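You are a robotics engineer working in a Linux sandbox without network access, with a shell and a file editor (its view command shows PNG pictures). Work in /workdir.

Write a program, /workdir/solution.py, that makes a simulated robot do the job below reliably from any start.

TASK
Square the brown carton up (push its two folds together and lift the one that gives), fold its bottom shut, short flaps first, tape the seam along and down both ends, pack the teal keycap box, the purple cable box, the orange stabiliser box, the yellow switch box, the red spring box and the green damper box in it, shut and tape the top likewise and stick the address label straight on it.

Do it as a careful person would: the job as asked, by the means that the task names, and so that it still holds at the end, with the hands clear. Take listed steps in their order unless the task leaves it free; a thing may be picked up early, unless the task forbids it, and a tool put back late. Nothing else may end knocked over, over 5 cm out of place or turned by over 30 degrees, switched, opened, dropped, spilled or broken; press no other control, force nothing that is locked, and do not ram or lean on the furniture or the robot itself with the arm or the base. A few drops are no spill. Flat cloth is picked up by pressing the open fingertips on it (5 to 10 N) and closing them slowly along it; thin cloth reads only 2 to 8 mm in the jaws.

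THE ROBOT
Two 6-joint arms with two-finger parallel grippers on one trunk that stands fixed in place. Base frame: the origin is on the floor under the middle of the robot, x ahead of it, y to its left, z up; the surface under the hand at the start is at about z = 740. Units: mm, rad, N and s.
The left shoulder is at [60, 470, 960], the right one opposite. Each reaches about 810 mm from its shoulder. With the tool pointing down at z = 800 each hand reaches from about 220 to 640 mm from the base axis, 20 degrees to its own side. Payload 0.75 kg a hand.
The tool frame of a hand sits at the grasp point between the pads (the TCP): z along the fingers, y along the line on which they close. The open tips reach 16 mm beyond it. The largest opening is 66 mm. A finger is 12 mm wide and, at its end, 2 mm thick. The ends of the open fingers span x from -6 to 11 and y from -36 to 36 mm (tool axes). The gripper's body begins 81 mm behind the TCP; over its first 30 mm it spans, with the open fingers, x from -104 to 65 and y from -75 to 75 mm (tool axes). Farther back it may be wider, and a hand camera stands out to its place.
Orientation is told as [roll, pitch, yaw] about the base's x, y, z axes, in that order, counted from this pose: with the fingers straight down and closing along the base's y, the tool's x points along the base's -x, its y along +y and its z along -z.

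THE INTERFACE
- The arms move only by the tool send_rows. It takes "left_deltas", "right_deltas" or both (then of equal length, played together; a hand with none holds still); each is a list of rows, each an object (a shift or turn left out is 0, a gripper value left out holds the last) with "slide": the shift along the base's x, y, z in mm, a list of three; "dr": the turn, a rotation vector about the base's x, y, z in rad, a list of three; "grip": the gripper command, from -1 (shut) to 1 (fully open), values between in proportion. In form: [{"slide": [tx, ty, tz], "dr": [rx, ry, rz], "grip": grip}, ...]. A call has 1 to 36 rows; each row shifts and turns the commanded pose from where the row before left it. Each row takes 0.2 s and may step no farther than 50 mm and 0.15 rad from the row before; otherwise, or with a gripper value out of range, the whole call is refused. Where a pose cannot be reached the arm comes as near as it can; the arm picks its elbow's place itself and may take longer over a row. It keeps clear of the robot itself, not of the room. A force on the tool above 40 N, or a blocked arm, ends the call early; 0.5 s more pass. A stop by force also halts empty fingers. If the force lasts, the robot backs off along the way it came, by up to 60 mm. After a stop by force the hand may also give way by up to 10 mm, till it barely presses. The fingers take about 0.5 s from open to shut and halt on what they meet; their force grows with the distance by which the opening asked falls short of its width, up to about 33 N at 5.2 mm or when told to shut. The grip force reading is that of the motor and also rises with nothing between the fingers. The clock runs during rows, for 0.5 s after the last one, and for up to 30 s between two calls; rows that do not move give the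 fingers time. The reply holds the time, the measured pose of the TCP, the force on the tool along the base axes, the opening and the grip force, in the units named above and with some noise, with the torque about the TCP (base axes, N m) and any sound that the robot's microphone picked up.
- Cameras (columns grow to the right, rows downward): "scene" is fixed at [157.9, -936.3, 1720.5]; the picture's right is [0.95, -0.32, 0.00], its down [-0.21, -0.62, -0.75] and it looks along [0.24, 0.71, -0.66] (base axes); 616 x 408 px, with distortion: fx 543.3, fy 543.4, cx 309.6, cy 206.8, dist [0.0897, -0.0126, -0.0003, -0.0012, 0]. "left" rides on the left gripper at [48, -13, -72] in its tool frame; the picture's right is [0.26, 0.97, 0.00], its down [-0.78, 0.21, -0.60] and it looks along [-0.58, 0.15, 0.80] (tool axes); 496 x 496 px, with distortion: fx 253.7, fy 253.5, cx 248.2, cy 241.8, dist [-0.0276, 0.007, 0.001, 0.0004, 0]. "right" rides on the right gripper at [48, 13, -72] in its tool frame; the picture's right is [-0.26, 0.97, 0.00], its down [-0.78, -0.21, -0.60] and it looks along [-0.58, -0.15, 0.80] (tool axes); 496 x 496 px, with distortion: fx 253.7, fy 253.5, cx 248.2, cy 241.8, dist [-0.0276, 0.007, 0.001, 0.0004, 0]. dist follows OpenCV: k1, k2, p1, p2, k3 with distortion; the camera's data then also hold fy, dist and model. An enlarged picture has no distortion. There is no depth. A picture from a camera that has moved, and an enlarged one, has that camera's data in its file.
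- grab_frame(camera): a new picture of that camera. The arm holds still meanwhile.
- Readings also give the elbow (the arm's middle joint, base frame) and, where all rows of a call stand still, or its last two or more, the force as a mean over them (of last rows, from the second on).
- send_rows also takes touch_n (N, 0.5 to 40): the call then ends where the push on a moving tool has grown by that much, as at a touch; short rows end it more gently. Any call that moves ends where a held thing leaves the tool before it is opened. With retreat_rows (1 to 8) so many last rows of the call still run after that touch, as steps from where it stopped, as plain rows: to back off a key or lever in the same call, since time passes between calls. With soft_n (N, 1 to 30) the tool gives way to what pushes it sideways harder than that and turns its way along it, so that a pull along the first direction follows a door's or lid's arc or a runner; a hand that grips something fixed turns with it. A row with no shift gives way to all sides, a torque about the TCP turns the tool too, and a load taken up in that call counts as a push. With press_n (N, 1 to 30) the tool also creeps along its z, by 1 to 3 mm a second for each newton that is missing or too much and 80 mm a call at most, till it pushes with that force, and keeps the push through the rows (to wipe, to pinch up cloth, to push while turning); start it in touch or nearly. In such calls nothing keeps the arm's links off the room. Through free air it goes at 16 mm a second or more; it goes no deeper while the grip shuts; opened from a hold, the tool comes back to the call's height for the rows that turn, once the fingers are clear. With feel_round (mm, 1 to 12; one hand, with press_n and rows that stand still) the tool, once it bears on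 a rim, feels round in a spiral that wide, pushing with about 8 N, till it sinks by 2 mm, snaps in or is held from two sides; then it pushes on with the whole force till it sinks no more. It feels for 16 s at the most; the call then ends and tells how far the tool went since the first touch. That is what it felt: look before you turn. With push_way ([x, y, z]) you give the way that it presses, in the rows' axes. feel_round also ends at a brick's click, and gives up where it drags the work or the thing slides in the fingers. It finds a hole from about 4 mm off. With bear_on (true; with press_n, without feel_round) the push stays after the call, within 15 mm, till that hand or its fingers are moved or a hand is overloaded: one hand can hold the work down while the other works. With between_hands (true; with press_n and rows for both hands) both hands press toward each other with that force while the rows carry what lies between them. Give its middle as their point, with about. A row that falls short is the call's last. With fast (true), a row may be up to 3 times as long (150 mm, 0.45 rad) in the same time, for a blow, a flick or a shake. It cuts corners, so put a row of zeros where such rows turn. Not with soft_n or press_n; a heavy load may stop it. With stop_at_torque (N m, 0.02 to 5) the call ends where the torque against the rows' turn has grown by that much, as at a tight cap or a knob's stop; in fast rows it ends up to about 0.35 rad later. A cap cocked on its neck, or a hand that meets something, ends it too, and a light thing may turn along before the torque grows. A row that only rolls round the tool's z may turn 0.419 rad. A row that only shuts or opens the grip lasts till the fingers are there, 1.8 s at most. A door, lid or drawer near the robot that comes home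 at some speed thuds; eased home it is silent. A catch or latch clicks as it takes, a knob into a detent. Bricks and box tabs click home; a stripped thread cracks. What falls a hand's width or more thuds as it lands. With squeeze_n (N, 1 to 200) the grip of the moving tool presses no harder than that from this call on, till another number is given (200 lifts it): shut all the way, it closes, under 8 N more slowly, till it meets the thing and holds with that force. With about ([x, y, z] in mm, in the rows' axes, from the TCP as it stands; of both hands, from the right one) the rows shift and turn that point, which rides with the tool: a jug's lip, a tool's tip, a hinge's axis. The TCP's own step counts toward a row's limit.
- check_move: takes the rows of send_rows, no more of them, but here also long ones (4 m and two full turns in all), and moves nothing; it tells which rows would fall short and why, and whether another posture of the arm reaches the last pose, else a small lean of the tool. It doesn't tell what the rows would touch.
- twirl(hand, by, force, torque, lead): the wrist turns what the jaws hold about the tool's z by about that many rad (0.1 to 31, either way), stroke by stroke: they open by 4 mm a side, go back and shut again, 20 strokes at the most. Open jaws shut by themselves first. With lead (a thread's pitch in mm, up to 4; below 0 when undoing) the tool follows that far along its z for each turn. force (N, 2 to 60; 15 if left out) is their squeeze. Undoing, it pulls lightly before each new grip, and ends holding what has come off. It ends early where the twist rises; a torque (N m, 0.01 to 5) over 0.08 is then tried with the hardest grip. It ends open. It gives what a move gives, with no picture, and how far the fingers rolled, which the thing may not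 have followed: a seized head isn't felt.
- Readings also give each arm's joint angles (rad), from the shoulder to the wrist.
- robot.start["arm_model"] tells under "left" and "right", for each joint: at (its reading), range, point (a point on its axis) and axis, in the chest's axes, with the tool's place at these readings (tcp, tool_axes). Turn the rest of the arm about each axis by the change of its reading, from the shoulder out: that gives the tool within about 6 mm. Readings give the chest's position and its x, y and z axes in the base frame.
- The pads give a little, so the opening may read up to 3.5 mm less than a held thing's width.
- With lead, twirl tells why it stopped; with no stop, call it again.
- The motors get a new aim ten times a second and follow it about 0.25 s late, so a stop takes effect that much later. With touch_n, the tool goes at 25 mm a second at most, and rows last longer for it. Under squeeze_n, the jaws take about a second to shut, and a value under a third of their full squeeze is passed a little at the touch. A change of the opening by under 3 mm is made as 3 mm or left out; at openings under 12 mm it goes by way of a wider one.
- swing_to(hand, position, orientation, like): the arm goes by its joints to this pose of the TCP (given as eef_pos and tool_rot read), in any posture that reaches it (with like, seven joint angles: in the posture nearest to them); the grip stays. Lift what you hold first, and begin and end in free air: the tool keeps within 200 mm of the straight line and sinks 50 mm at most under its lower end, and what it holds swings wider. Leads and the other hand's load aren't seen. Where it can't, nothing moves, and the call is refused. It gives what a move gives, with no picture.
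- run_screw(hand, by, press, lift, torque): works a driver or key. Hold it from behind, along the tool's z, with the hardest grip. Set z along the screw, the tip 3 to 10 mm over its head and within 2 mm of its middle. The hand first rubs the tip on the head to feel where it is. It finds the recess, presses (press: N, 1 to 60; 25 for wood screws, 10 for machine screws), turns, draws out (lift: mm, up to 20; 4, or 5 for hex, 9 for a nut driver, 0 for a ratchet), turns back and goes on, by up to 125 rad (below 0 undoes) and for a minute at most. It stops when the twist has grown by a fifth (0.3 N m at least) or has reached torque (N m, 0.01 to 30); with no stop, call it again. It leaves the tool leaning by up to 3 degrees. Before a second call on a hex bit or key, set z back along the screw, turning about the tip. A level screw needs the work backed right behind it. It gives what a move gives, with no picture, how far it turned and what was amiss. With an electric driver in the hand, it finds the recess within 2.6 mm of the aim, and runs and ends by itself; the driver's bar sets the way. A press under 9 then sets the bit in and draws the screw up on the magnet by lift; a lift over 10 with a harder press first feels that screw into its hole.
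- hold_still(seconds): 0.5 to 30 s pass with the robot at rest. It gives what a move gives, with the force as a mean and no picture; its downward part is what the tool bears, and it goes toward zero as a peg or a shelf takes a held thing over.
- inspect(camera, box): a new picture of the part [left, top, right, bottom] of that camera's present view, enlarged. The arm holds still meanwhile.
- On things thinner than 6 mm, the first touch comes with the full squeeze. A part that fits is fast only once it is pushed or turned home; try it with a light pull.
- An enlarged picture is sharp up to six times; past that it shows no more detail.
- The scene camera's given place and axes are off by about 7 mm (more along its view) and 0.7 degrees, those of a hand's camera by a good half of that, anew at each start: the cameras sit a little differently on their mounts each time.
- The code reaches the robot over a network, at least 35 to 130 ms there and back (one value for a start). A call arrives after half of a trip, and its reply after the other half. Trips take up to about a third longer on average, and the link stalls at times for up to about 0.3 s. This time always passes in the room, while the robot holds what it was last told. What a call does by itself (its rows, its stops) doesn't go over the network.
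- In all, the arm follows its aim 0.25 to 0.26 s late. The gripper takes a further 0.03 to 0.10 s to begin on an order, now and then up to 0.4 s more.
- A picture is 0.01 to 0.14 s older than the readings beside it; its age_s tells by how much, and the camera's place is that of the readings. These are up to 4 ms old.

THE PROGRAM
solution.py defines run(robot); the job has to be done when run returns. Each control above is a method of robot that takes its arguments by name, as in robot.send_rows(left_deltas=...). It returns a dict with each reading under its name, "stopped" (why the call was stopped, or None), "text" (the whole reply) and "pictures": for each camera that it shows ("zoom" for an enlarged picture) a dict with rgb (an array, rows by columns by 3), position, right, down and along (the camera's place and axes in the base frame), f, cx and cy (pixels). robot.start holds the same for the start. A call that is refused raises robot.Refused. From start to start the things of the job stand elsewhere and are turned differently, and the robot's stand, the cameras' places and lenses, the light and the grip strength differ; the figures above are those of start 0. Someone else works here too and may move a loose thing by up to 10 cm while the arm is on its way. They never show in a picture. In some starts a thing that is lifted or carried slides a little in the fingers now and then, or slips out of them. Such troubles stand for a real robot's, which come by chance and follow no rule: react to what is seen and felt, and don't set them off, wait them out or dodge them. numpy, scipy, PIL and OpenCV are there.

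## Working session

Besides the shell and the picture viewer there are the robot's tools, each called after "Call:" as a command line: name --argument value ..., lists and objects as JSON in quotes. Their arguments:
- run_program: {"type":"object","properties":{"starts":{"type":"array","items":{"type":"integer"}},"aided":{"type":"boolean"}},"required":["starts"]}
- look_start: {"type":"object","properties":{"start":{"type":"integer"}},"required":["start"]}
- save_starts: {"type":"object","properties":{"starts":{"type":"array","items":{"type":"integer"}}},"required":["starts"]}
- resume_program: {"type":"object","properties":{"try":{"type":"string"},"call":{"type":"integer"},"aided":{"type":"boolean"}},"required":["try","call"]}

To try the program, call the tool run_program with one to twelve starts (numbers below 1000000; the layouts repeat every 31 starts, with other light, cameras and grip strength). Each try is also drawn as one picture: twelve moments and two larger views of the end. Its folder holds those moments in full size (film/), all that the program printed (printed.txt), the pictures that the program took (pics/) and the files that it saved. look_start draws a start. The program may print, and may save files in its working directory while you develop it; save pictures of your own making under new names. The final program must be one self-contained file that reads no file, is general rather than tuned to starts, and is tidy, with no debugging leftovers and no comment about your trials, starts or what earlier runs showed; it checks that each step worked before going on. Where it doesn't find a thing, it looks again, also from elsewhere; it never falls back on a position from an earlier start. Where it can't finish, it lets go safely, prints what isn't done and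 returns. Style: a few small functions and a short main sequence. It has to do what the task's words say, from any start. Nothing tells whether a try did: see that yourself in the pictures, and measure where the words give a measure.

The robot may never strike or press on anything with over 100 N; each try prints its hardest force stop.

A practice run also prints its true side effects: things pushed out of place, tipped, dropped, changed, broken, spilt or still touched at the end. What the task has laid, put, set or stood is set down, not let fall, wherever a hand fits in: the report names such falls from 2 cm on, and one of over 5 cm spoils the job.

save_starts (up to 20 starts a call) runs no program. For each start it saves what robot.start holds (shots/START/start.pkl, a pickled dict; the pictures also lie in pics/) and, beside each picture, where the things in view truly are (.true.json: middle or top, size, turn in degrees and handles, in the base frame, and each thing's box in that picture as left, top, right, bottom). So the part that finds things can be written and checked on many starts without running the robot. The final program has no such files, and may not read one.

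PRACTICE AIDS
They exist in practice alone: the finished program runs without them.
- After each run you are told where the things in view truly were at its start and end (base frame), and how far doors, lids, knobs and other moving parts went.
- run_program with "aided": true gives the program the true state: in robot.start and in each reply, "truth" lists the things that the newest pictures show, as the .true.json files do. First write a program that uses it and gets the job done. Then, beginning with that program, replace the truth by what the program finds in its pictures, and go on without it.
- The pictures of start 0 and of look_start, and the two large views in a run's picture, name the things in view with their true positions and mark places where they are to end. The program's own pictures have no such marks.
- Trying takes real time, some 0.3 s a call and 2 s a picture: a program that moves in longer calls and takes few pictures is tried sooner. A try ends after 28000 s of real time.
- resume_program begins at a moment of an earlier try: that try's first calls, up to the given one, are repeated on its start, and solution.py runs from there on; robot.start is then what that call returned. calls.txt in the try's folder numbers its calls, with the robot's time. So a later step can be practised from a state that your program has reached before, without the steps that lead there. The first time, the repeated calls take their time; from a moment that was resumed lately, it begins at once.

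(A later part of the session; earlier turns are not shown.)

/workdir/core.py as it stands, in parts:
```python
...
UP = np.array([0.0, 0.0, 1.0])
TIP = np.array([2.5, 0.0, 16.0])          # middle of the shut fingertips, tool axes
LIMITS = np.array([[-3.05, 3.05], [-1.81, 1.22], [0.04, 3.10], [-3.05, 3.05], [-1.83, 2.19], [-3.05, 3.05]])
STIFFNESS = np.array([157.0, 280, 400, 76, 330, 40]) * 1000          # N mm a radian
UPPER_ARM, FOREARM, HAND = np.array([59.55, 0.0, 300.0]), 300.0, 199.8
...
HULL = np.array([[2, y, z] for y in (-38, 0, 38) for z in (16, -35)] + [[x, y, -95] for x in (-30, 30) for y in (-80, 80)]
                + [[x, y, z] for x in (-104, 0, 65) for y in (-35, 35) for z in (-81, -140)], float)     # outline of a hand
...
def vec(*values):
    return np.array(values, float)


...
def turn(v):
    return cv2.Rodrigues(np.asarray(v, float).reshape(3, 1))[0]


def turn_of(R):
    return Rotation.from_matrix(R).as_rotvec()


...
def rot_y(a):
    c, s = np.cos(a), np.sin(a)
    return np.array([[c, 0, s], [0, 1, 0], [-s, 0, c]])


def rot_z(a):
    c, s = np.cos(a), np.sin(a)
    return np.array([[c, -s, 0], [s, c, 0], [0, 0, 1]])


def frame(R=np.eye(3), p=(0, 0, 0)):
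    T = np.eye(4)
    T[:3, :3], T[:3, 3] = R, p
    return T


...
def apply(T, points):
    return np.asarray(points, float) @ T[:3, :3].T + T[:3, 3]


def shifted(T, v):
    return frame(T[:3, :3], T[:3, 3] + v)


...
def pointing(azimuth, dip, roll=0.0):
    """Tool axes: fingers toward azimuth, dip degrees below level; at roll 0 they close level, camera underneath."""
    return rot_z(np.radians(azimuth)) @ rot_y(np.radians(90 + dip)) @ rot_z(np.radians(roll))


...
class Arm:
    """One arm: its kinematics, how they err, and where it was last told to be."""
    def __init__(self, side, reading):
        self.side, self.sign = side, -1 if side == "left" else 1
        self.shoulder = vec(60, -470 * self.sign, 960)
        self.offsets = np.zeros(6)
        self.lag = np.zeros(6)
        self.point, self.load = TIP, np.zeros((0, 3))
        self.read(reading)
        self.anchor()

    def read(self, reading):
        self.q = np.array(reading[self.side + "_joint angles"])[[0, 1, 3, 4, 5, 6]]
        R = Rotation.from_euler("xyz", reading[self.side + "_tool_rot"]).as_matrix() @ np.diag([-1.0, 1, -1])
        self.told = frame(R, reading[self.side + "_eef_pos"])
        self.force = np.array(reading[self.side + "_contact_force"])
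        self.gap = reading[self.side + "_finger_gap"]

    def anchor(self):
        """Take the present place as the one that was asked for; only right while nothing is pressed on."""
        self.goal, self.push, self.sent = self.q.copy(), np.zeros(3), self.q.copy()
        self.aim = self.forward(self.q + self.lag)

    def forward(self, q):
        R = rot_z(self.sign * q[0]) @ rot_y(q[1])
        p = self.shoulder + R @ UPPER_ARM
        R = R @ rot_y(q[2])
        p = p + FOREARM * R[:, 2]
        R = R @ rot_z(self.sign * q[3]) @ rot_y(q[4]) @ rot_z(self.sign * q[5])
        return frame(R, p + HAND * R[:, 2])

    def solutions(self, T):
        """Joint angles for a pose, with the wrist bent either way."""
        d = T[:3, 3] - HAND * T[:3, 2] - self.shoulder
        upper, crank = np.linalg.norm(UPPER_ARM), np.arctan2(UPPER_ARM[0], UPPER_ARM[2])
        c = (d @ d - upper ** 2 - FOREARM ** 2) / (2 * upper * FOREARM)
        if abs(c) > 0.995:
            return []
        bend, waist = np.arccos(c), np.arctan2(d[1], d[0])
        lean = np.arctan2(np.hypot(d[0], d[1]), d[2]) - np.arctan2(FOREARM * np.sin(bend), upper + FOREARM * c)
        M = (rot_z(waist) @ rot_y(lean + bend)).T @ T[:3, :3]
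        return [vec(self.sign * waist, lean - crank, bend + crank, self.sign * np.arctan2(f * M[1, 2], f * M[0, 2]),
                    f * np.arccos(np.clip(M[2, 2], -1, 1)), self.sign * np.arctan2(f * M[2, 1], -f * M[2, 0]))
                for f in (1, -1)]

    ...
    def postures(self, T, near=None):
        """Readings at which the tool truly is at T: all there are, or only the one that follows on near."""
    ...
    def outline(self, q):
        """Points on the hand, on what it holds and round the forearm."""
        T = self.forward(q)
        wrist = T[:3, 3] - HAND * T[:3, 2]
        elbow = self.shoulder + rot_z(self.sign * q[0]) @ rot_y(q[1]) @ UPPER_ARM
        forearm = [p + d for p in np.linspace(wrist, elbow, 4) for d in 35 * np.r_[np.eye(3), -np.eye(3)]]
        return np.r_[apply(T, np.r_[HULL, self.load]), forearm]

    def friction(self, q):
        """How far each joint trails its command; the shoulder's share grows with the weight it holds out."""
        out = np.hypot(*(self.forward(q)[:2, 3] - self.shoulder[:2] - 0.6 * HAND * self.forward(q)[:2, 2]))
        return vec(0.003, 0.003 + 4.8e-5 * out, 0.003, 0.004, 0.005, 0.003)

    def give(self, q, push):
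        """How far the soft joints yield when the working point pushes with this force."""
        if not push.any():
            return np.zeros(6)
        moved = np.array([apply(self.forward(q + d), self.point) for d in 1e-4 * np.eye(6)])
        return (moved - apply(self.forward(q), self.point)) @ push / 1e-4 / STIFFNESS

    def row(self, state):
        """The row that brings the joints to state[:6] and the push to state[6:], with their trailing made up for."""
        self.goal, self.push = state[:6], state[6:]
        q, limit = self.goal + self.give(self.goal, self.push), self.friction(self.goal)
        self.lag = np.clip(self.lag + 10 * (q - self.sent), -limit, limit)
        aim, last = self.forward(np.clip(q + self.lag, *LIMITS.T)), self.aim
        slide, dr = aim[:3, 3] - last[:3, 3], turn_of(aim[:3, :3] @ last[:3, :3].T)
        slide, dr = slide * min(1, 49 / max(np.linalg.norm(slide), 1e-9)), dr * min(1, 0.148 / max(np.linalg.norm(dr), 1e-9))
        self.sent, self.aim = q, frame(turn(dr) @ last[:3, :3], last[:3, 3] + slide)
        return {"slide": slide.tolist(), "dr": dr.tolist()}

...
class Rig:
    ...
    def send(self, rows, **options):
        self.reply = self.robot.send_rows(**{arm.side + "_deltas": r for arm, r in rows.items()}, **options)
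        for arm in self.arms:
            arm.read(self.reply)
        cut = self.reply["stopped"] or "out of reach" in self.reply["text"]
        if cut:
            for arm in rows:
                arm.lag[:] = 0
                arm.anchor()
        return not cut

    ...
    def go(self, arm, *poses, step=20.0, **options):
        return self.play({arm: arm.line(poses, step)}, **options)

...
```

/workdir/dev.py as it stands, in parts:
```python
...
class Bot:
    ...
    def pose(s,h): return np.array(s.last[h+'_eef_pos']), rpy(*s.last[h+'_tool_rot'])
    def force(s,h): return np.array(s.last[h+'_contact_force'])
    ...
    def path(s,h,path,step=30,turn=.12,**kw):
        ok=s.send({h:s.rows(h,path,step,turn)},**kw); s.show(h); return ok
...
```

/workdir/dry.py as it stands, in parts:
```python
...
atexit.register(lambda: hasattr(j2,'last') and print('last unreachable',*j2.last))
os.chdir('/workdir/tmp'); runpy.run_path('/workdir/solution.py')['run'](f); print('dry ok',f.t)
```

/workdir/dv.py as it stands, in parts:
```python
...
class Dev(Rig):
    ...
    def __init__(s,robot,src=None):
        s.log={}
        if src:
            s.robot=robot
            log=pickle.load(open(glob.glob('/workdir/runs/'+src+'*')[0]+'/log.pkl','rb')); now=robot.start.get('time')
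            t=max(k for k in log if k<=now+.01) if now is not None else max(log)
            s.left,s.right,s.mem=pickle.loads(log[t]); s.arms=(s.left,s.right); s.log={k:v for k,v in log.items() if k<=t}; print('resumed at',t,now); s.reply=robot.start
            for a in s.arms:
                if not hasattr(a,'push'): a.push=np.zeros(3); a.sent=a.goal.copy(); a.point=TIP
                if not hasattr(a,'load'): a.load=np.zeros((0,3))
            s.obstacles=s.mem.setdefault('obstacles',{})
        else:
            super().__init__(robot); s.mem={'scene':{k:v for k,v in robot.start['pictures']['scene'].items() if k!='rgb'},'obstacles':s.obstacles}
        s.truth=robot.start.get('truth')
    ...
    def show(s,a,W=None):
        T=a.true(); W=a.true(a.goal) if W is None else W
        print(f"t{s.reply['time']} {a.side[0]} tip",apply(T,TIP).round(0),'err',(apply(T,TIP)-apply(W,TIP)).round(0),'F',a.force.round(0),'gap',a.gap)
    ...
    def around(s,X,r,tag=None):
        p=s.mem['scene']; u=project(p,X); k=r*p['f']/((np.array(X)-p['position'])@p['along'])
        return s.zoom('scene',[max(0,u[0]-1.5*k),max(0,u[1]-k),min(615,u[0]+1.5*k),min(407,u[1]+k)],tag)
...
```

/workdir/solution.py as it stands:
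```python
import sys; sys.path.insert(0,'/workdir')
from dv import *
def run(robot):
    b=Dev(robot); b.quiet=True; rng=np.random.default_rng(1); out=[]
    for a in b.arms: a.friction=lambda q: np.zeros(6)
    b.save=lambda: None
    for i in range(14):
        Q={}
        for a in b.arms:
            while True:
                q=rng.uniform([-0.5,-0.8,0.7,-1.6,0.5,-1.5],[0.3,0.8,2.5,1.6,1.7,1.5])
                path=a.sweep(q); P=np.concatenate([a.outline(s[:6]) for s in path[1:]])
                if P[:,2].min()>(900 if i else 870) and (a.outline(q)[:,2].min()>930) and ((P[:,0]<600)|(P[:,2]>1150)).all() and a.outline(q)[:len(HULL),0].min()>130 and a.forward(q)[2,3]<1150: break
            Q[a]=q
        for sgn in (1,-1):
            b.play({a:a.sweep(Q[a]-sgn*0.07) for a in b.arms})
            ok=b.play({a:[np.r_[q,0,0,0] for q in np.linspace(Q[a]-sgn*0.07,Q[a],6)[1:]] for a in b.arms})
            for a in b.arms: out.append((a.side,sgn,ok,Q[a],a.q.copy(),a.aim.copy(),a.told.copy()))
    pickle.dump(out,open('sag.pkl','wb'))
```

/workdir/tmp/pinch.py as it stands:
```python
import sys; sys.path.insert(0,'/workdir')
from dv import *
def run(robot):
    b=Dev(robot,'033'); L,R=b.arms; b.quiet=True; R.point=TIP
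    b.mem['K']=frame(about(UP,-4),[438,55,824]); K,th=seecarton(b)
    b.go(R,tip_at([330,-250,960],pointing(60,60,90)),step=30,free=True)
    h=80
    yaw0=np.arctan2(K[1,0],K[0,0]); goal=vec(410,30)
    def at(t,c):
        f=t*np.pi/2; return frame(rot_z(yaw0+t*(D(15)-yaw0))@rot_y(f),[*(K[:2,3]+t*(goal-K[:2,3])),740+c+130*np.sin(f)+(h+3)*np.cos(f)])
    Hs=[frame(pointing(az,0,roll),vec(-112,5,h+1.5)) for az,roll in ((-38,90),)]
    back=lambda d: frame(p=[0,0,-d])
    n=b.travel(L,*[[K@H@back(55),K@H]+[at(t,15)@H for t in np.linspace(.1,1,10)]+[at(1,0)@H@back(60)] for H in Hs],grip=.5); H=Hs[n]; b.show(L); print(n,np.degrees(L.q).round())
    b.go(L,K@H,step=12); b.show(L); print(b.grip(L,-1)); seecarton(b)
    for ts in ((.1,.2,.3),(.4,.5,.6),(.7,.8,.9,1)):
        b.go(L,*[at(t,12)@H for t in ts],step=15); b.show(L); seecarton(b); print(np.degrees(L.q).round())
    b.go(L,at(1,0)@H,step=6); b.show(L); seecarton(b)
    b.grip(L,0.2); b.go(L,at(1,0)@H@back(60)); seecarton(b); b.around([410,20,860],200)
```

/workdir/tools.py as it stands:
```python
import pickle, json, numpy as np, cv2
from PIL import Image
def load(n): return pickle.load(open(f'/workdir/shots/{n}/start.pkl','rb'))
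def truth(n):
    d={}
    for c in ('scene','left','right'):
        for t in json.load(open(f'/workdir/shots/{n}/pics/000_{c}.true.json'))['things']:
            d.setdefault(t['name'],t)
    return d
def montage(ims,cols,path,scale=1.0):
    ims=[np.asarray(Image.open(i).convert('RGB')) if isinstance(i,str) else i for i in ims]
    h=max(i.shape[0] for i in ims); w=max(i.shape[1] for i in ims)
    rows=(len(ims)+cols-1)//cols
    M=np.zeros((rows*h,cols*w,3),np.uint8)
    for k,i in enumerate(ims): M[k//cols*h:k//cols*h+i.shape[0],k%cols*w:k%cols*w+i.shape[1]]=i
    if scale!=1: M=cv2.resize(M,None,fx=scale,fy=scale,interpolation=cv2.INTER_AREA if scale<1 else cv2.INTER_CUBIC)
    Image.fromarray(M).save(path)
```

View /workdir/tmp/m.png

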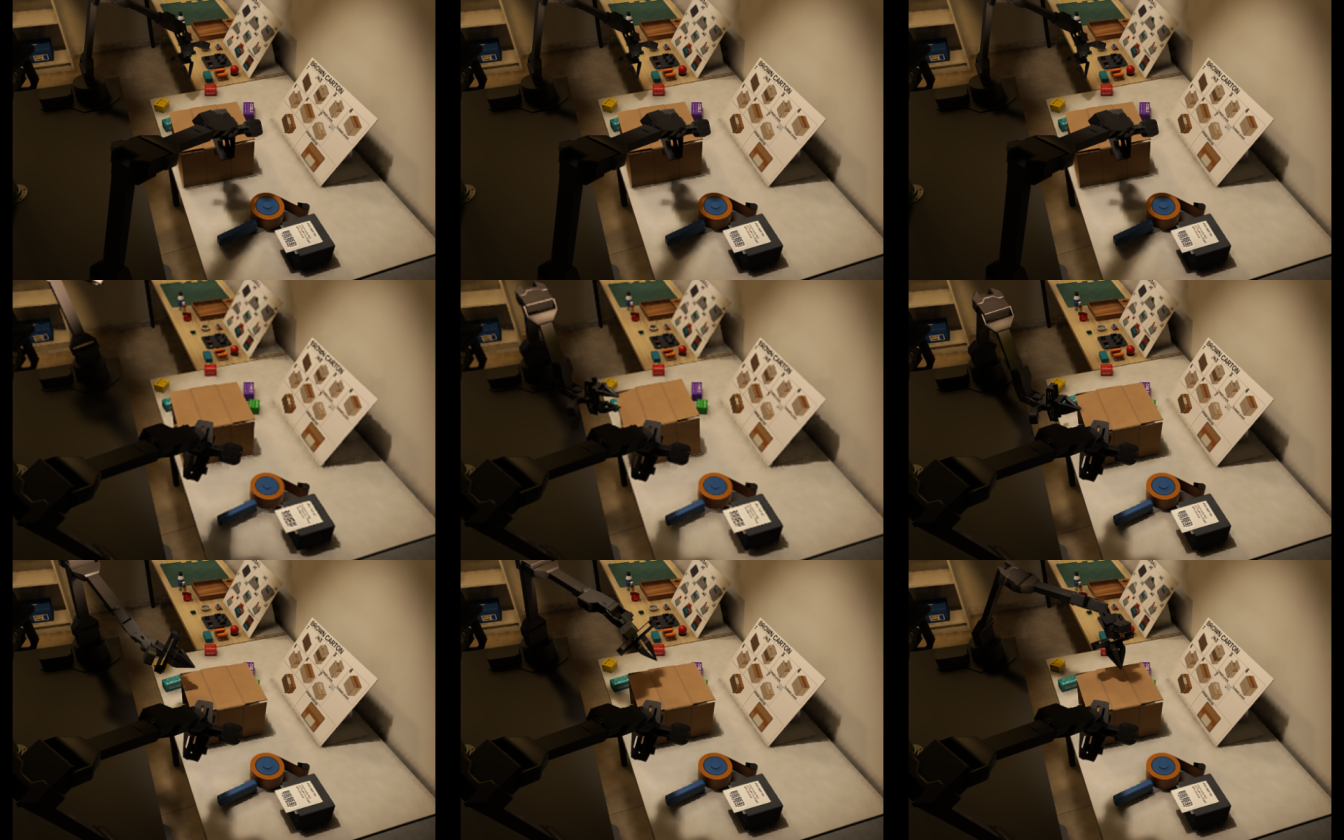

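Call:
run_program --starts '[0,1,2]' --aided true

```text
start 0: the program ran to its end; ended at 141 s after 56 calls; force stops 0; side effects: none; picture: runs/036_start0/film.png
truly, at the start (base frame, mm): brown carton middle [476.0, 90.0, 742.0], turned -90.0 degrees; teal keycap box middle [350.0, 297.0, 758.0], turned -171.0 degrees; brown carton inside top [434.0, 90.0, 823.0], turned -90.0 degrees; purple cable box middle [675.0, 276.0, 758.0], turned -111.0 degrees; orange stabiliser box middle [565.0, 276.0, 758.0], turned -35.0 degrees; yellow switch box middle [327.0, 436.0, 758.0], turned 48.0 degrees; red spring box middle [566.0, 486.0, 758.0], turned 163.0 degrees; green damper box middle [657.0, 169.0, 758.0], turned -115.0 degrees; address label middle [561.0, -400.0, 815.0], turned -90.0 degrees; brown carton back bottom flap middle [387.0, -70.0, 751.0], turned to 0.0 degrees (shut 90.0, open 0.0); brown carton front bottom flap middle [387.0, 90.0, 742.0], turned to 0.0 degrees (shut 90.0, open 0.0); brown carton left bottom flap middle [391.0, 125.0, 748.0], turned to 0.0 degrees (shut 90.0, open 0.0); brown carton right bottom flap middle [391.0, -105.0, 745.0], turned to -0.0 degrees (shut 90.0, open 0.0); brown carton back wall middle [476.0, -70.0, 751.0], turned to 178.0 degrees (shut 90.0, open 0.0); brown carton left wall middle [476.0, 125.0, 748.0], turned to 2.0 degrees (shut 90.0, open 0.0); brown carton right wall middle [476.0, -105.0, 745.0], turned to 2.0 degrees (shut 90.0, open 0.0)
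truly, at the end (base frame, mm): brown carton middle [476.0, 90.0, 742.0], turned -90.0 degrees; teal keycap box middle [350.0, 297.0, 758.0], turned -171.0 degrees; brown carton inside top [434.0, 90.0, 823.0], turned -90.0 degrees; purple cable box middle [675.0, 276.0, 758.0], turned -111.0 degrees; orange stabiliser box middle [565.0, 276.0, 758.0], turned -35.0 degrees; yellow switch box middle [327.0, 436.0, 758.0], turned 48.0 degrees; red spring box middle [566.0, 486.0, 758.0], turned 163.0 degrees; green damper box middle [657.0, 169.0, 758.0], turned -115.0 degrees; address label middle [561.0, -400.0, 815.0], turned -90.0 degrees; blue tape gun middle [495.0, -271.0, 769.0], turned 10.0 degrees; label feeder middle [587.0, -400.0, 777.0], turned -90.0 degrees; palm cover middle [591.0, 615.0, 752.0], turned -95.0 degrees; click button middle [661.0, 593.0, 758.0], turned -90.0 degrees; click button middle [661.0, 637.0, 758.0], turned -90.0 degrees; button holder middle [661.0, 615.0, 747.0], turned -90.0 degrees; brown carton right wall middle [476.0, -105.0, 745.0], turned to 2.0 degrees (shut 90.0, open 0.0)
truly, parts that move: brown carton back bottom flap turns from 90 (shut) to 0 (open) degrees: 0 at the start, 0 to 0 on the way, 0 at the end; brown carton front bottom flap turns from 90 (shut) to 0 (open) degrees: 0 at the start, 0 to 0 on the way, 0 at the end; brown carton left bottom flap turns from 90 (shut) to 0 (open) degrees: 0 at the start, 0 to 0 on the way, 0 at the end; brown carton right bottom flap turns from 90 (shut) to 0 (open) degrees: -0 at the start, -0 to -0 on the way, -0 at the end; brown carton back wall turns from 90 (shut) to 0 (open) degrees: 178 at the start, 178 to 178 on the way, 178 at the end; brown carton left wall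 turns from 90 (shut) to 0 (open) degrees: 2 at the start, 2 to 2 on the way, 2 at the end; brown carton right wall turns from 90 (shut) to 0 (open) degrees: 2 at the start, 2 to 2 on the way, 2 at the end; brown carton left top flap turns from 90 (shut) to 0 (open) degrees: 0 at the start, 0 to 0 on the way, 0 at the end

start 1: the program ran to its end; ended at 144 s after 56 calls; force stops 0; side effects: none; picture: runs/036_start1/film.png
truly, at the start (base frame, mm): brown carton middle [421.0, 91.0, 742.0], turned -88.0 degrees; teal keycap box middle [371.0, 348.0, 758.0], turned 3.0 degrees; brown carton inside top [379.0, 89.0, 823.0], turned -88.0 degrees; purple cable box middle [623.0, 325.0, 758.0], turned 100.0 degrees; orange stabiliser box middle [435.0, 434.0, 758.0], turned 8.0 degrees; yellow switch box middle [473.0, 296.0, 758.0], turned 80.0 degrees; red spring box middle [538.0, 451.0, 758.0], turned -35.0 degrees; green damper box middle [685.0, 430.0, 758.0], turned 128.0 degrees; address label middle [460.0, -418.0, 815.0], turned -95.0 degrees; brown carton front bottom flap middle [332.0, 88.0, 742.0], turned to 0.0 degrees (shut 90.0, open 0.0); brown carton left bottom flap middle [335.0, 123.0, 748.0], turned to 0.0 degrees (shut 90.0, open 0.0); brown carton back bottom flap middle [338.0, -72.0, 751.0], turned to 0.0 degrees (shut 90.0, open 0.0); brown carton left wall middle [420.0, 126.0, 748.0], turned to 2.0 degrees (shut 90.0, open 0.0); brown carton back wall middle [426.0, -69.0, 751.0], turned to 178.0 degrees (shut 90.0, open 0.0); brown carton left top flap middle [505.0, 129.0, 748.0], turned to 0.0 degrees (shut 90.0, open 0.0); brown carton front top flap middle [510.0, 94.0, 742.0], turned to 0.0 degrees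 (shut 90.0, open 0.0)
truly, at the end (base frame, mm): brown carton middle [421.0, 91.0, 742.0], turned -88.0 degrees; teal keycap box middle [371.0, 348.0, 758.0], turned 3.0 degrees; brown carton inside top [379.0, 89.0, 823.0], turned -88.0 degrees; purple cable box middle [623.0, 325.0, 758.0], turned 100.0 degrees; orange stabiliser box middle [435.0, 434.0, 758.0], turned 8.0 degrees; yellow switch box middle [473.0, 296.0, 758.0], turned 80.0 degrees; red spring box middle [538.0, 451.0, 758.0], turned -35.0 degrees; green damper box middle [685.0, 430.0, 758.0], turned 128.0 degrees; address label middle [460.0, -418.0, 815.0], turned -95.0 degrees; blue tape gun middle [513.0, -263.0, 769.0], turned 11.0 degrees; label feeder middle [486.0, -420.0, 777.0], turned -95.0 degrees; palm cover middle [591.0, 615.0, 752.0], turned -95.0 degrees; click button middle [661.0, 593.0, 758.0], turned -90.0 degrees; click button middle [661.0, 637.0, 758.0], turned -90.0 degrees; button holder middle [661.0, 615.0, 747.0], turned -90.0 degrees; trackball ball middle [731.0, 615.0, 766.0], turned -90.0 degrees
truly, parts that move: brown carton front bottom flap turns from 90 (shut) to 0 (open) degrees: 0 at the start, 0 to 0 on the way, 0 at the end; brown carton left bottom flap turns from 90 (shut) to 0 (open) degrees: 0 at the start, 0 to 0 on the way, 0 at the end; brown carton back bottom flap turns from 90 (shut) to 0 (open) degrees: 0 at the start, 0 to 0 on the way, 0 at the end; brown carton left wall turns from 90 (shut) to 0 (open) degrees: 2 at the start, 2 to 2 on the way, 2 at the end; brown carton back wall turns from 90 (shut) to 0 (open) degrees: 178 at the start, 178 to 178 on the way, 178 at the end; brown carton left top flap turns from 90 (shut) to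 0 (open) degrees: 0 at the start, 0 to 0 on the way, 0 at the end; brown carton front top flap turns from 90 (shut) to 0 (open) degrees: 0 at the start, 0 to 0 on the way, 0 at the end; brown carton back top flap turns from 90 (shut) to 0 (open) degrees: 0 at the start, 0 to 0 on the way, 0 at the end

start 2: the program ran to its end; ended at 140 s after 56 calls; force stops 0; side effects: none; picture: runs/036_start2/film.png
truly, at the start (base frame, mm): brown carton middle [376.0, 165.0, 742.0], turned -85.0 degrees; teal keycap box middle [328.0, 344.0, 758.0], turned 179.0 degrees; brown carton inside top [334.0, 161.0, 823.0], turned -85.0 degrees; purple cable box middle [608.0, 115.0, 758.0], turned -82.0 degrees; orange stabiliser box middle [638.0, 228.0, 758.0], turned 23.0 degrees; yellow switch box middle [320.0, 410.0, 758.0], turned 163.0 degrees; red spring box middle [523.0, 438.0, 758.0], turned -42.0 degrees; green damper box middle [616.0, 514.0, 758.0], turned 168.0 degrees; address label middle [511.0, -350.0, 815.0], turned -90.0 degrees; brown carton back bottom flap middle [300.0, -2.0, 751.0], turned to 0.0 degrees (shut 90.0, open 0.0); brown carton back wall middle [388.0, 5.0, 751.0], turned to 178.0 degrees (shut 90.0, open 0.0); brown carton front bottom flap middle [287.0, 158.0, 742.0], turned to 0.0 degrees (shut 90.0, open 0.0); brown carton back top flap middle [477.0, 13.0, 751.0], turned to 0.0 degrees (shut 90.0, open 0.0); brown carton left bottom flap middle [288.0, 193.0, 748.0], turned to 0.0 degrees (shut 90.0, open 0.0); brown carton left wall middle [373.0, 200.0, 748.0], turned to 2.0 degrees (shut 90.0, open 0.0); blue tape gun middle [445.0, -221.0, 769.0], turned 10.0 degrees
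truly, at the end (base frame, mm): brown carton middle [376.0, 165.0, 742.0], turned -85.0 degrees; teal keycap box middle [328.0, 344.0, 758.0], turned 179.0 degrees; brown carton inside top [334.0, 161.0, 823.0], turned -85.0 degrees; purple cable box middle [608.0, 115.0, 758.0], turned -82.0 degrees; yellow switch box middle [320.0, 410.0, 758.0], turned 163.0 degrees; red spring box middle [523.0, 438.0, 758.0], turned -42.0 degrees; green damper box middle [616.0, 514.0, 758.0], turned 168.0 degrees; address label middle [511.0, -350.0, 815.0], turned -90.0 degrees; label feeder middle [537.0, -350.0, 777.0], turned -90.0 degrees; blue tape gun middle [445.0, -221.0, 769.0], turned 10.0 degrees; palm cover middle [541.0, 665.0, 752.0], turned -95.0 degrees; click button middle [611.0, 643.0, 758.0], turned -90.0 degrees; click button middle [611.0, 687.0, 758.0], turned -90.0 degrees; button holder middle [611.0, 665.0, 747.0], turned -90.0 degrees; brown carton left top flap middle [457.0, 207.0, 748.0], turned to 0.0 degrees (shut 90.0, open 0.0); trackball ball middle [681.0, 665.0, 766.0], turned -90.0 degrees
truly, parts that move: brown carton back bottom flap turns from 90 (shut) to 0 (open) degrees: 0 at the start, 0 to 0 on the way, 0 at the end; brown carton back wall turns from 90 (shut) to 0 (open) degrees: 178 at the start, 178 to 178 on the way, 178 at the end; brown carton front bottom flap turns from 90 (shut) to 0 (open) degrees: 0 at the start, 0 to 0 on the way, 0 at the end; brown carton back top flap turns from 90 (shut) to 0 (open) degrees: 0 at the start, 0 to 0 on the way, 0 at the end; brown carton left bottom flap turns from 90 (shut) to 0 (open) degrees: 0 at the start, 0 to 0 on the way, 0 at the end; brown carton left wall turns from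 90 (shut) to 0 (open) degrees: 2 at the start, 2 to 2 on the way, 2 at the end; brown carton left top flap turns from 90 (shut) to 0 (open) degrees: 0 at the start, 0 to 0 on the way, 0 at the end; brown carton front top flap turns from 90 (shut) to 0 (open) degrees: 0 at the start, 0 to 0 on the way, 0 at the end
```

```bash
cd /workdir; cat > tmp/sag.py <<'EOF'
import sys; sys.path.insert(0,'/workdir')
from dv import *; import tools
def levers(a,q):
    T=a.forward(q); w=T[:3,3]-HAND*T[:3,2]; out=rot_z(a.sign*q[0])[:,0]
    e=a.shoulder+rot_z(a.sign*q[0])@rot_y(q[1])@UPPER_ARM
    return (e-a.shoulder)@out,(w-e)@out,(T[:3,3]-w)@out
for f in sorted(glob.glob('/workdir/runs/*/sag.pkl')):
    o=pickle.load(open(f,'rb'))
    for side in ('left','right'):
        a=Arm(side,tools.load(0)); r=[x for x in o if x[0]==side]; print(f[14:24],side,all(x[2] for x in r))
        E=np.array([x[4]-a.postures(x[5],x[4])[0] for x in r])*1000; Lv=np.array([levers(a,x[3]) for x in r])[::2]
        bias=(E[::2]+E[1::2])/2; fr=(E[1::2]-E[::2])/2
        print(' bias',bias.mean(0).round(1),'sd',bias.std(0).round(1)); print(' fric',fr.mean(0).round(1),'sd',fr.std(0).round(1))
        for j,A in ((1,np.c_[np.ones(14),Lv/100]),(2,np.c_[np.ones(14),Lv[:,1:]/100])):
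            for n,v in (('bias',bias),('fric',fr)):
                c=np.linalg.lstsq(A,v[:,j],rcond=None)[0]; print('   j',j,n,c.round(1),'res',(A@c-v[:,j]).std().round(1))
EOF
python3 tmp/sag.py
```

```text
036_start0 left True
 bias [-0.2  6.4  2.5  1.9 -2.4  1.6] sd [ 5.5  5.7  5.2 12.9  6.9 15.8]
 fric [ 2.6 15.4  4.8  2.8  5.6  1.7] sd [1.4 2.3 1.8 1.7 1.5 1.8]
   j 1 bias [-46.2   6.2  17.5   0.8] res 3.1
   j 1 fric [22.7  2.7 -3.5  3.4] res 1.1
   j 2 bias [ 39.3 -13.4   2.9] res 4.9
   j 2 fric [-2.3  2.9 -3. ] res 1.4
036_start0 right True
 bias [ -5.7   2.8 -24.7  21.1  19.3 -17.7] sd [ 9.2 15.7 18.1 29.1 24.  39.8]
 fric [ 2.2 13.9  5.4  3.5  4.3  0.8] sd [1.5 3.5 2.9 1.6 2.1 2.3]
   j 1 bias [-136.5    2.7   48.4    0.5] res 14.3
   j 1 fric [14.3  3.5 -0.1 -0.2] res 1.4
   j 2 bias [ 45.5 -25.    2.6] res 17.8
   j 2 fric [2.8 0.8 0.5] res 2.9
036_start1 left True
 bias [ 1.   2.9  5.1 -2.5 -0.6  3.9] sd [ 5.3  6.8  6.5 13.5  6.2 17.6]
 fric [ 1.9 17.7  5.3  3.3  5.8  1.9] sd [1.2 1.9 1.7 1.7 1.7 2. ]
   j 1 bias [-56.9   7.   19.7   2.7] res 3.5
   j 1 fric [24.1  2.5 -2.9  1.6] res 1.0
   j 2 bias [29.2 -8.5  0.3] res 6.4
   j 2 fric [ 1.5  1.5 -1. ] res 1.6
036_start1 right True
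 bias [ -5.4  -1.2 -24.9  23.9  24.  -23.2] sd [ 9.4 17.1 22.1 30.9 27.  43.8]
 fric [ 3.5 15.9  5.2  2.5  4.9  2. ] sd [1.5 4.3 2.6 1.9 2.8 2.4]
   j 1 bias [-157.5    2.3   54.3    1.1] res 15.5
   j 1 fric [3.1 4.2 4.3 1.1] res 1.5
   j 2 bias [ 52.1 -27.3   2.1] res 21.8
   j 2 fric [ 9.9 -1.5 -0.8] res 2.5
036_start2 left True
 bias [ 2.1  8.8  2.6 -5.3 -2.8  6.6] sd [ 5.2  4.8  5.5 13.1  6.3 14.7]
 fric [ 2.6 17.7  7.6  3.   5.2  1.9] sd [1.  3.1 1.5 1.8 1.5 2.1]
   j 1 bias [-28.7   5.1  12.    3.3] res 2.1
   j 1 fric [-4.7  4.3  7.3 -0.3] res 1.2
   j 2 bias [ 6.  -1.3  0.7] res 5.5
   j 2 fric [14.5 -2.4 -0.2] res 1.5
036_start2 right True
 bias [ -2.7   3.2 -21.5  19.3  18.4 -16.1] sd [ 8.8 14.7 18.  27.6 22.9 38.9]
 fric [ 2.5 16.1  5.8  2.5  4.2  1.3] sd [0.7 3.3 1.7 1.7 1.2 2.5]
   j 1 bias [-135.7    2.7   48.4    0. ] res 13.3
   j 1 fric [-0.4  3.1  5.5  1.3] res 0.9
   j 2 bias [ 27.2 -17.5   2.6] res 17.9
   j 2 fric [19.6 -4.8 -0.4] res 1.6
```

```bash
cd /workdir; cat > tmp/sag2.py <<'EOF'
import sys; sys.path.insert(0,'/workdir')
from dv import *; import tools
def levers(a,q):
    T=a.forward(q); w=T[:3,3]-HAND*T[:3,2]; out=rot_z(a.sign*q[0])[:,0]
    e=a.shoulder+rot_z(a.sign*q[0])@rot_y(q[1])@UPPER_ARM
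    return vec((e-a.shoulder)@out,(w-e)@out,(T[:3,3]-w)@out)
def grav(a,q):
    def U(q):
        T=a.forward(q); w=T[2,3]-HAND*T[2,2]; e=(rot_y(q[1])@UPPER_ARM)[2]
        return 0.8*.7*e+0.7*(e+.6*(w-960-e))+1.0*(w+.45*HAND*T[2,2])
    return -np.array([(U(q+d)-U(q-d))/2e-4 for d in 1e-4*np.eye(6)])*9.81e-3
for f in sorted(glob.glob('/workdir/runs/*/sag.pkl')):
    o=pickle.load(open(f,'rb')); n=int(f.split('start')[1].split('/')[0])
    for side in ('left','right'):
        a=Arm(side,tools.load(n)); r=[x for x in o if x[0]==side]
        G=np.array([grav(a,x[4]) for x in r]); S=np.array([x[1] for x in r])[:,None]
        def E(v): return np.array([x[4]-a.postures(frame(turn(v[3:6])@x[5][:3,:3],x[5][:3,3]+v[:3]),x[4])[0] for x in r])*1000
        def res(v): return (E(v)-G*v[6:12]+S*(v[12:18]+np.abs(G)*v[18:24])).ravel().tolist()+list(.3*v[[6,9,11,18,21,23]])
        s=least_squares(res,np.zeros(24),x_scale=np.r_[1,1,1,.001,.001,.001,np.ones(18)]); v=s.x
        print(f[14:24],side,'off',v[:3].round(1),(v[3:6]*1000).round(0),'sag/Nm',v[6:12].round(1),'fr',v[12:18].round(1),'fr/Nm',v[18:24].round(1),'res',s.fun[:-6].reshape(-1,6).std(0).round(1))
        print('     start',a.told[:3,3],(turn_of(a.told[:3,:3]@pointing(0,90).T)*1000).round(),'fk-told',np.abs([a.forward(x[4])[:3,3]-x[6][:3,3] for x in r]).max(),'G start',grav(a,a.q).round(1),'G max',np.abs(G).max(0).round(1))
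EOF
python3 tmp/sag2.py
```

```text
036_start0 left off [-0.5 -0.6  0.4] [-1.  7. -1.] sag/Nm [  0.    1.2   1.3   3.1 -10.1  -0. ] fr [ 2.6  9.2 13.7  1.6  4.8  1.7] fr/Nm [-0.   1.2 -2.2  3.1  2.1  0. ] res [ 5.5  4.6  5.3 10.4  6.3 11.3]
     start [335.6 346.6 995.6] [ 3.  7. -0.] fk-told 0.6501688692010248 G start [-0.   4.3  4.1 -0.  -0.  -0. ] G max [0.  7.3 4.7 0.8 0.5 0. ]
036_start0 right off [-7.9  2.5  5.9] [18. 17.  4.] sag/Nm [ -0.    5.1  -5.2  -0.3 -29.5  -0. ] fr [2.2 7.2 3.9 4.3 5.1 0.8] fr/Nm [ 0.   1.5  0.3 -2.  -6.1  0. ] res [ 9.7 13.  14.1 18.1 16.3 19. ]
     start [289.1   4.  948.7] [-12.   7.   2.] fk-told 0.7972077685392378 G start [-0.   9.3  4.2 -0.  -0.  -0. ] G max [0.  8.6 4.8 0.7 0.6 0. ]
036_start1 left off [-3.1 -0.8  0.4] [ 2. 10. -2.] sag/Nm [  0.    2.    0.2   0.9 -10.8  -0. ] fr [ 1.9 12.2  8.   4.3  5.2  1.9] fr/Nm [ 0.   1.1 -0.7 -2.4  1.5  0. ] res [ 5.8  5.2  5.2 10.2  5.6 11.7]
     start [ 371.1  401.6 1042.3] [ 4.  7. -2.] fk-told 0.6026181052018273 G start [-0.   4.6  4.2  0.  -0.  -0. ] G max [0.  7.3 4.7 0.8 0.5 0. ]
036_start1 right off [-9.9  3.3  6.6] [21. 20.  6.] sag/Nm [ -0.    5.6  -5.9  -0.7 -36.   -0. ] fr [ 3.5  7.4 15.4  0.3  5.6  2. ] fr/Nm [ 0.   1.9 -2.4  5.5 -6.4  0. ] res [ 9.5 14.2 16.8 18.2 18.4 20.1]
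     start [287.7  28.6 948.6] [-12.   5.   4.] fk-told 0.9261462580768693 G start [-0.   9.7  4.2 -0.  -0.  -0. ] G max [0.  8.6 4.8 0.7 0.6 0. ]
036_start2 left off [-1.2 -0.3 -1. ] [ 4. 11. -0.] sag/Nm [  0.    1.6   0.6   4.1 -13.4   0. ] fr [ 2.6  7.4 12.2  1.7  3.9  1.9] fr/Nm [ 0.   2.  -1.1  3.3  3.8  0. ] res [ 4.8  4.   5.4 10.   7.   9.7]
     start [347.5 461.3 984.5] [-3.  7.  0.] fk-told 0.686575975688811 G start [-0.  4.  4. -0. -0. -0.] G max [0.  7.3 4.7 0.8 0.5 0. ]
036_start2 right off [-8.5  3.3  4.5] [17. 20.  5.] sag/Nm [  0.    5.3  -5.5  -0.8 -30.2  -0. ] fr [ 2.5  9.3 15.2  0.5  3.2  1.3] fr/Nm [ 0.   1.5 -2.3  4.7  1.9  0. ] res [ 9.  12.7 14.1 16.1 16.2 17.8]
     start [288.8 -17.3 949.6] [-10.   5.   2.] fk-told 0.864493948402469 G start [-0.   8.8  4.1 -0.  -0.  -0. ] G max [0.  8.6 4.8 0.7 0.6 0. ]
```

```bash
cd /workdir; python3 - <<'EOF'
import sys; sys.path.insert(0,'/workdir')
from dv import *; import tools
o=pickle.load(open('runs/036_start0/sag.pkl','rb'))
for side in ('left','right'):
    r=[x for x in o if x[0]==side]
    for x,y in zip(r[::2],r[1::2]):
        print(side[0],np.degrees(x[3]).round(0),'dp',((x[6][:3,3]+y[6][:3,3])/2-x[5][:3,3]).round(0),'dr',(500*(turn_of(x[6][:3,:3]@x[5][:3,:3].T)+turn_of(y[6][:3,:3]@x[5][:3,:3].T))).round(0),'dq',(500*(x[4]+y[4]-2*x[3])).round(0))
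EOF
grep -c . runs/036_start0/printed.txt; head -5 runs/036_start0/printed.txt
```

```text
l [-19. -22. 117. -40.  62.  83.] dp [ 1. -1. -2.] dr [ 3. 11. -1.] dq [ 9.  8.  1. -7.  6.  6.]
l [-24.  12.  79.  41.  74. -12.] dp [ 2.  1. -8.] dr [-12.  11.   6.] dq [-1. 15.  6.  6. -7. -0.]
l [ 17. -22. 128.  19.  84.  22.] dp [1. 1. 1.] dr [ 4. -3.  7.] dq [-2. -2. -2. -3.  2.  6.]
l [-16.   5.  98.  -0.  58.  13.] dp [-1.  0. -7.] dr [-5. 12. -1.] dq [-2.  8.  9.  3. -4. -5.]
l [  1. -20. 113. -52.  51.   7.] dp [ 1. -1. -4.] dr [ -9.  14. -15.] dq [ -8.   4.  -0.  26. -13. -29.]
l [-19.   6. 120.  79.  89. -63.] dp [ 0.  0. -3.] dr [-13.  18.   9.] dq [-2.  7.  9.  9. -1.  5.]
l [-22.  -7.  95. -12.  70.  -0.] dp [ 1.  0. -4.] dr [-14.   6.  -4.] dq [ -5.  10.  -1.  13.   1. -11.]
l [-19.   9.  95. -10.  69.  54.] dp [-0. -0. -5.] dr [ 2. 10. -2.] dq [ 3.  9.  6. -6. -4.  3.]
l [ -4.  11. 100. -79.  71.  43.] dp [ 2. -0. -7.] dr [-10.  22. -13.] dq [ -2.   8.   4.   7. -15. -14.]
l [-28. -16. 136.  53.  55.  62.] dp [-1. -0. -1.] dr [ 8. 21. 10.] dq [ 11.  -4.  -2. -24.  -7.  37.]
l [-28.   1. 115.  47.  77.  66.] dp [-1.  0. -2.] dr [10. 22.  4.] dq [  6.   1.  -3. -17.  -1.  23.]
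l [-15.  -3. 105.  34.  43.  16.] dp [-1. -0. -6.] dr [-3. 13.  8.] dq [ 2.  6.  9. -5. -6.  9.]
l [-12.   2. 120.  53.  86. -36.] dp [-1. -0. -1.] dr [-9. 15. 12.] dq [-3.  3.  8.  8.  0.  5.]
l [  4.   4.  88.  -6.  76. -46.] dp [ 0. -1. -5.] dr [-13.  24.  -4.] dq [ -7.  17.  -8.  18.  13. -14.]
r [ -1. -22. 127.   2.  64.  43.] dp [-0.  1.  8.] dr [ 7. -8. -3.] dq [  2. -13. -15.   6.  20.   2.]
r [  0.  18.  94. -35.  56.  76.] dp [-1.  1.  0.] dr [3. 3. 9.] dq [ -0.  -5.   6.   8.  -3. -13.]
r [-15. -37. 117.  28.  70. -80.] dp [1. 0. 8.] dr [18. 27. 16.] dq [-15.  31. -51.  15.  60.  -3.]
r [ 16.  -4. 126. -81.  55.  10.] dp [-0.  1.  4.] dr [22. 37.  4.] dq [ -8. -14. -28.  73. -11. -92.]
r [-24. -27. 142.  42.  88. -77.] dp [-0.  1. 10.] dr [29. 19.  2.] dq [ -8.   4. -24.  11.  46.  19.]
r [-12. -16. 114. -33.  76.   7.] dp [0. 1. 7.] dr [28.  1.  7.] dq [-13.  -1. -32.  34.  23. -43.]
r [  9. -15. 111. -52.  53. -20.] dp [2. 1. 3.] dr [23. 33.  9.] dq [-13.  11. -44.  72.  21. -79.]
r [-13. -17. 122. -33.  79. -22.] dp [0. 2. 8.] dr [35.  8. -2.] dq [-13.  -1. -39.  34.  37. -47.]
r [  9. -24. 123.  26.  84. -17.] dp [-0.  0.  8.] dr [21. 17. -7.] dq [-17.   2. -23.  21.  36.   3.]
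r [  7. -36. 138.  32.  33.  58.] dp [-1.  1.  6.] dr [ -2.  -3. -11.] dq [ 17. -12. -14. -47.   4.  60.]
r [-27.  25.  65. -31.  68.  86.] dp [ 2.  1. -3.] dr [-2.  8.  8.] dq [ 3.  7. -2. -3. -0. -6.]
r [  0. -14. 124. -66.  60.  59.] dp [1. 1. 5.] dr [18.  8. 22.] dq [ -8. -16. -16.  36. -14. -57.]
r [-14.  10.  66.  10.  81. -37.] dp [ 3. -0. -0.] dr [30. 26.  9.] dq [-10.  40. -59.  26.  56.  -3.]
r [  4.  -1. 110.  81.  45. -17.] dp [2. 1. 1.] dr [14.  8. -8.] dq [ 4.  6. -6.  9. -5. 11.]
0
```

```bash
cd /workdir; sed -i 's/frame(turn(v\[3:6\])@x\[5\]\[:3,:3\]/frame(x[5][:3,:3]@turn(v[3:6])/' tmp/sag2.py; python3 tmp/sag2.py | grep -v "  start"
```

```text
036_start0 left off [ 1.  -0.1  4.7] [  7. -14.   1.] sag/Nm [ 0.   2.7  2.   8.   4.7 -0. ] fr [ 2.6  9.2 13.7  1.5  5.2  1.7] fr/Nm [ 0.   1.2 -2.1  3.1  1.9  0. ] res [1.6 2.2 2.6 2.  2.2 2. ]
036_start0 right off [ 1.2  0.7 12.7] [-23. -13.   1.] sag/Nm [0.  2.7 1.9 8.7 5.2 0. ] fr [2.2 7.4 1.1 4.3 5.6 0.8] fr/Nm [ 0.   1.5  1.  -1.8 -5.4  0. ] res [2.3 2.  3.1 2.2 2.6 3.4]
036_start1 left off [-0.8 -0.3  5.8] [  4. -15.   2.] sag/Nm [-0.   3.5  1.6  7.3  5.5  0. ] fr [ 1.9 12.2  8.3  4.2  5.8  1.9] fr/Nm [-0.   1.  -0.7 -2.2  0.3  0. ] res [1.6 2.  2.5 2.4 2.4 3.2]
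036_start1 right off [-0.3  1.2 14. ] [-27. -11.  -3.] sag/Nm [-0.   3.   1.7  8.2  4.2  0. ] fr [ 3.5  7.8 12.1  0.3  6.3  2. ] fr/Nm [ 0.   1.9 -1.6  5.4 -6.2  0. ] res [1.8 2.  2.8 2.6 2.9 3. ]
036_start2 left off [1.3 0.2 4.5] [  0. -15.   1.] sag/Nm [ 0.   2.9  2.3 10.2  3.  -0. ] fr [ 2.6  7.4 12.8  1.7  4.8  1.9] fr/Nm [ 0.   2.  -1.2  3.4  1.6  0. ] res [1.6 2.1 2.4 2.3 2.8 3. ]
036_start2 right off [ 0.5  1.6 11.9] [-23. -11.  -0.] sag/Nm [0.  3.1 1.7 7.5 4.9 0. ] fr [ 2.5  9.7 12.4  0.4  3.8  1.3] fr/Nm [-0.   1.4 -1.5  5.2  2.1  0. ] res [1.4 2.  2.8 2.5 1.7 3.3]
```

```bash
cd /workdir; python3 - <<'EOF'
s=open('core.py').read()
s=s.replace("STIFFNESS = np.array([157.0, 280, 400, 76, 330, 40]) * 1000          # N mm a radian",
"STIFFNESS = np.array([157.0, 280, 400, 76, 170, 40]) * 1000          # N mm a radian\nLIMP = np.array([0, 3.0, 1.85, 8.3, 4.6, 0]) / 1e6                   # radians of sag for each N mm of the arm's weight")
a=s.index("    def forward(self, q):"); e=s.index("    def solutions(")
s=s[:a]+'''    def chain(self, q):
        """The joints' axes, a point on each, and the tool's pose."""
        waist = rot_z(self.sign * q[0])
        upper = waist @ rot_y(q[1])
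        fore = upper @ rot_y(q[2]) @ rot_z(self.sign * q[3])
        hand = fore @ rot_y(q[4]) @ rot_z(self.sign * q[5])
        elbow = self.shoulder + upper @ UPPER_ARM
        wrist = elbow + FOREARM * fore[:, 2]
        axes = np.array([self.sign * UP, waist[:, 1], waist[:, 1], self.sign * fore[:, 2], fore[:, 1], self.sign * hand[:, 2]])
        return axes, np.array([self.shoulder, self.shoulder, elbow, wrist, wrist, wrist]), frame(hand, wrist + HAND * hand[:, 2])

    def forward(self, q):
        return self.chain(q)[2]

    def torques(self, q, push):
        """What the joints must give to bear the arm itself, and to bear its load and push with this force."""
        axes, pivots, T = self.chain(q)
        places = np.array([pivots[2], pivots[3], T[:3, 3], apply(T, self.centre), apply(T, self.point)])
        forces = np.r_[np.outer([8.2, 9.5, 4.4, self.weight], UP), [push]]
        each = np.einsum("jk,ijk->ij", axes, np.cross(places[:, None] - pivots, forces[:, None]))
        return each[:3].sum(axis=0), each[3:].sum(axis=0)

'''+s[e:]
a=s.index("    def friction(self, q):"); e=s.index("    def row(self, state):")
s=s[:a]+'''    def give(self, q, push):
        """How far the soft joints yield to weight and push, and how far each trails its command by friction."""
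        own, other = self.torques(q, push)
        return LIMP * own + other / STIFFNESS, vec(2.6, 8.5 + 0.0015 * abs(own[1] + other[1]), 5.5, 3, 5, 1.6) / 1000

'''+s[e:]
s=s.replace('''        q, limit = self.goal + self.give(self.goal, self.push), self.friction(self.goal)
        self.lag = np.clip(self.lag + 10 * (q - self.sent), -limit, limit)
        aim, last = self.forward(np.clip(q + self.lag, *LIMITS.T)), self.aim''','''        extra, limit = self.give(self.goal, self.push)
        q = self.goal + extra
        self.lag = np.clip(self.lag + 10 * (q - self.sent), -limit, limit)
        aim, last = self.forward(np.clip(q + self.lag, *LIMITS.T)), self.aim''')
s=s.replace('''        self.goal, self.push, self.sent = self.q.copy(), np.zeros(3), self.q.copy()
        self.aim = self.forward(self.q + self.lag)''','''        self.goal, self.push = self.q.copy(), np.zeros(3)
        self.sent = self.q + self.give(self.q, self.push)[0]
        self.aim = self.forward(self.sent + self.lag)''')
s=s.replace("        self.point, self.load = TIP, np.zeros((0, 3))\n","        self.point, self.load, self.weight, self.centre = TIP, np.zeros((0, 3)), 0.0, np.zeros(3)\n")
s=s.replace('''        T = self.forward(q)
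        wrist = T[:3, 3] - HAND * T[:3, 2]
        elbow = self.shoulder + rot_z(self.sign * q[0]) @ rot_y(q[1]) @ UPPER_ARM
        forearm = [p + d for p in np.linspace(wrist, elbow, 4) for d in 35 * np.r_[np.eye(3), -np.eye(3)]]
        return np.r_[apply(T, np.r_[HULL, self.load]), forearm]''','''        _, pivots, T = self.chain(q)
        forearm = np.linspace(pivots[3], pivots[2], 4)[:, None] + 35 * np.r_[np.eye(3), -np.eye(3)]
        return np.r_[apply(T, np.r_[HULL, self.load]), forearm.reshape(-1, 3)]''')
s=s.replace('''            for arm in rows:
                arm.lag[:] = 0
                arm.anchor()
''','''            for arm in rows:
                arm.anchor()
                arm.aim = arm.told
''')
open('core.py','w').write(s)
s=open('dv.py').read()
s=s.replace("a.load=np.zeros((0,3))\n","a.load=np.zeros((0,3))\n                if not hasattr(a,'weight'): a.weight=0.; a.centre=np.zeros(3); a.sent=a.goal+a.give(a.goal,a.push)[0]\n")
open('dv.py','w').write(s)
EOF
python3 - <<'EOF'
import sys; sys.path.insert(0,'/workdir')
from dv import *; import tools
a=Arm('right',tools.load(0)); print(a.torques(a.q,np.zeros(3))[0]/1000, 'cf G start [0 9.3 4.2]'); a=Arm('left',tools.load(0)); print(a.torques(a.q,np.zeros(3))[0]/1000, 'cf 4.3 4.1')
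EOF
cp tmp/pinch.py solution.py; python3 - <<'EOF'
s=open('/workdir/solution.py').read()
s=s.replace("[[K@H@back(55),K@H]","[[shifted(K@H@back(75),[0,40,60]),K@H@back(70),K@H]")
s=s.replace("    b.go(L,K@H,step=12)","    b.go(L,K@H@back(70),free=True); b.show(L); b.around([330,80,900],110); b.go(L,K@H,step=12); b.around([330,80,900],110)")
s=s.replace("az,roll in ((-38,90),)","az,roll in ((-42,90),)").replace("vec(-112,5,","vec(-113,10,")
open('/workdir/solution.py','w').write(s)
EOF
python3 dry.py | tail -2
```

```text
[ 0.   -9.23 -4.15  0.    2.47  0.  ] cf G start [0 9.3 4.2]
[ 0.   -4.31 -4.05 -0.    2.4   0.  ] cf 4.3 4.1
dry ok 98.2
last unreachable [ 392.   51. 1037.] [array([ 55.,   5., 109., -56.,  10.,   0.]), array([  55.,    5.,  109.,  124.,  -10., -180.])] [  56.    5.  112.   87.  -11. -146.]
```

```bash
cd /workdir; python3 - <<'EOF'
s=open('core.py').read()
s=s.replace("        return each[:3].sum(axis=0), each[3:].sum(axis=0)","        each[0, 2:] = 0\n        return each[:3].sum(axis=0), each[3:].sum(axis=0)")
open('core.py','w').write(s)
EOF
python3 dry.py | tail -2 | head -1
```

```text
dry ok 98.2
```

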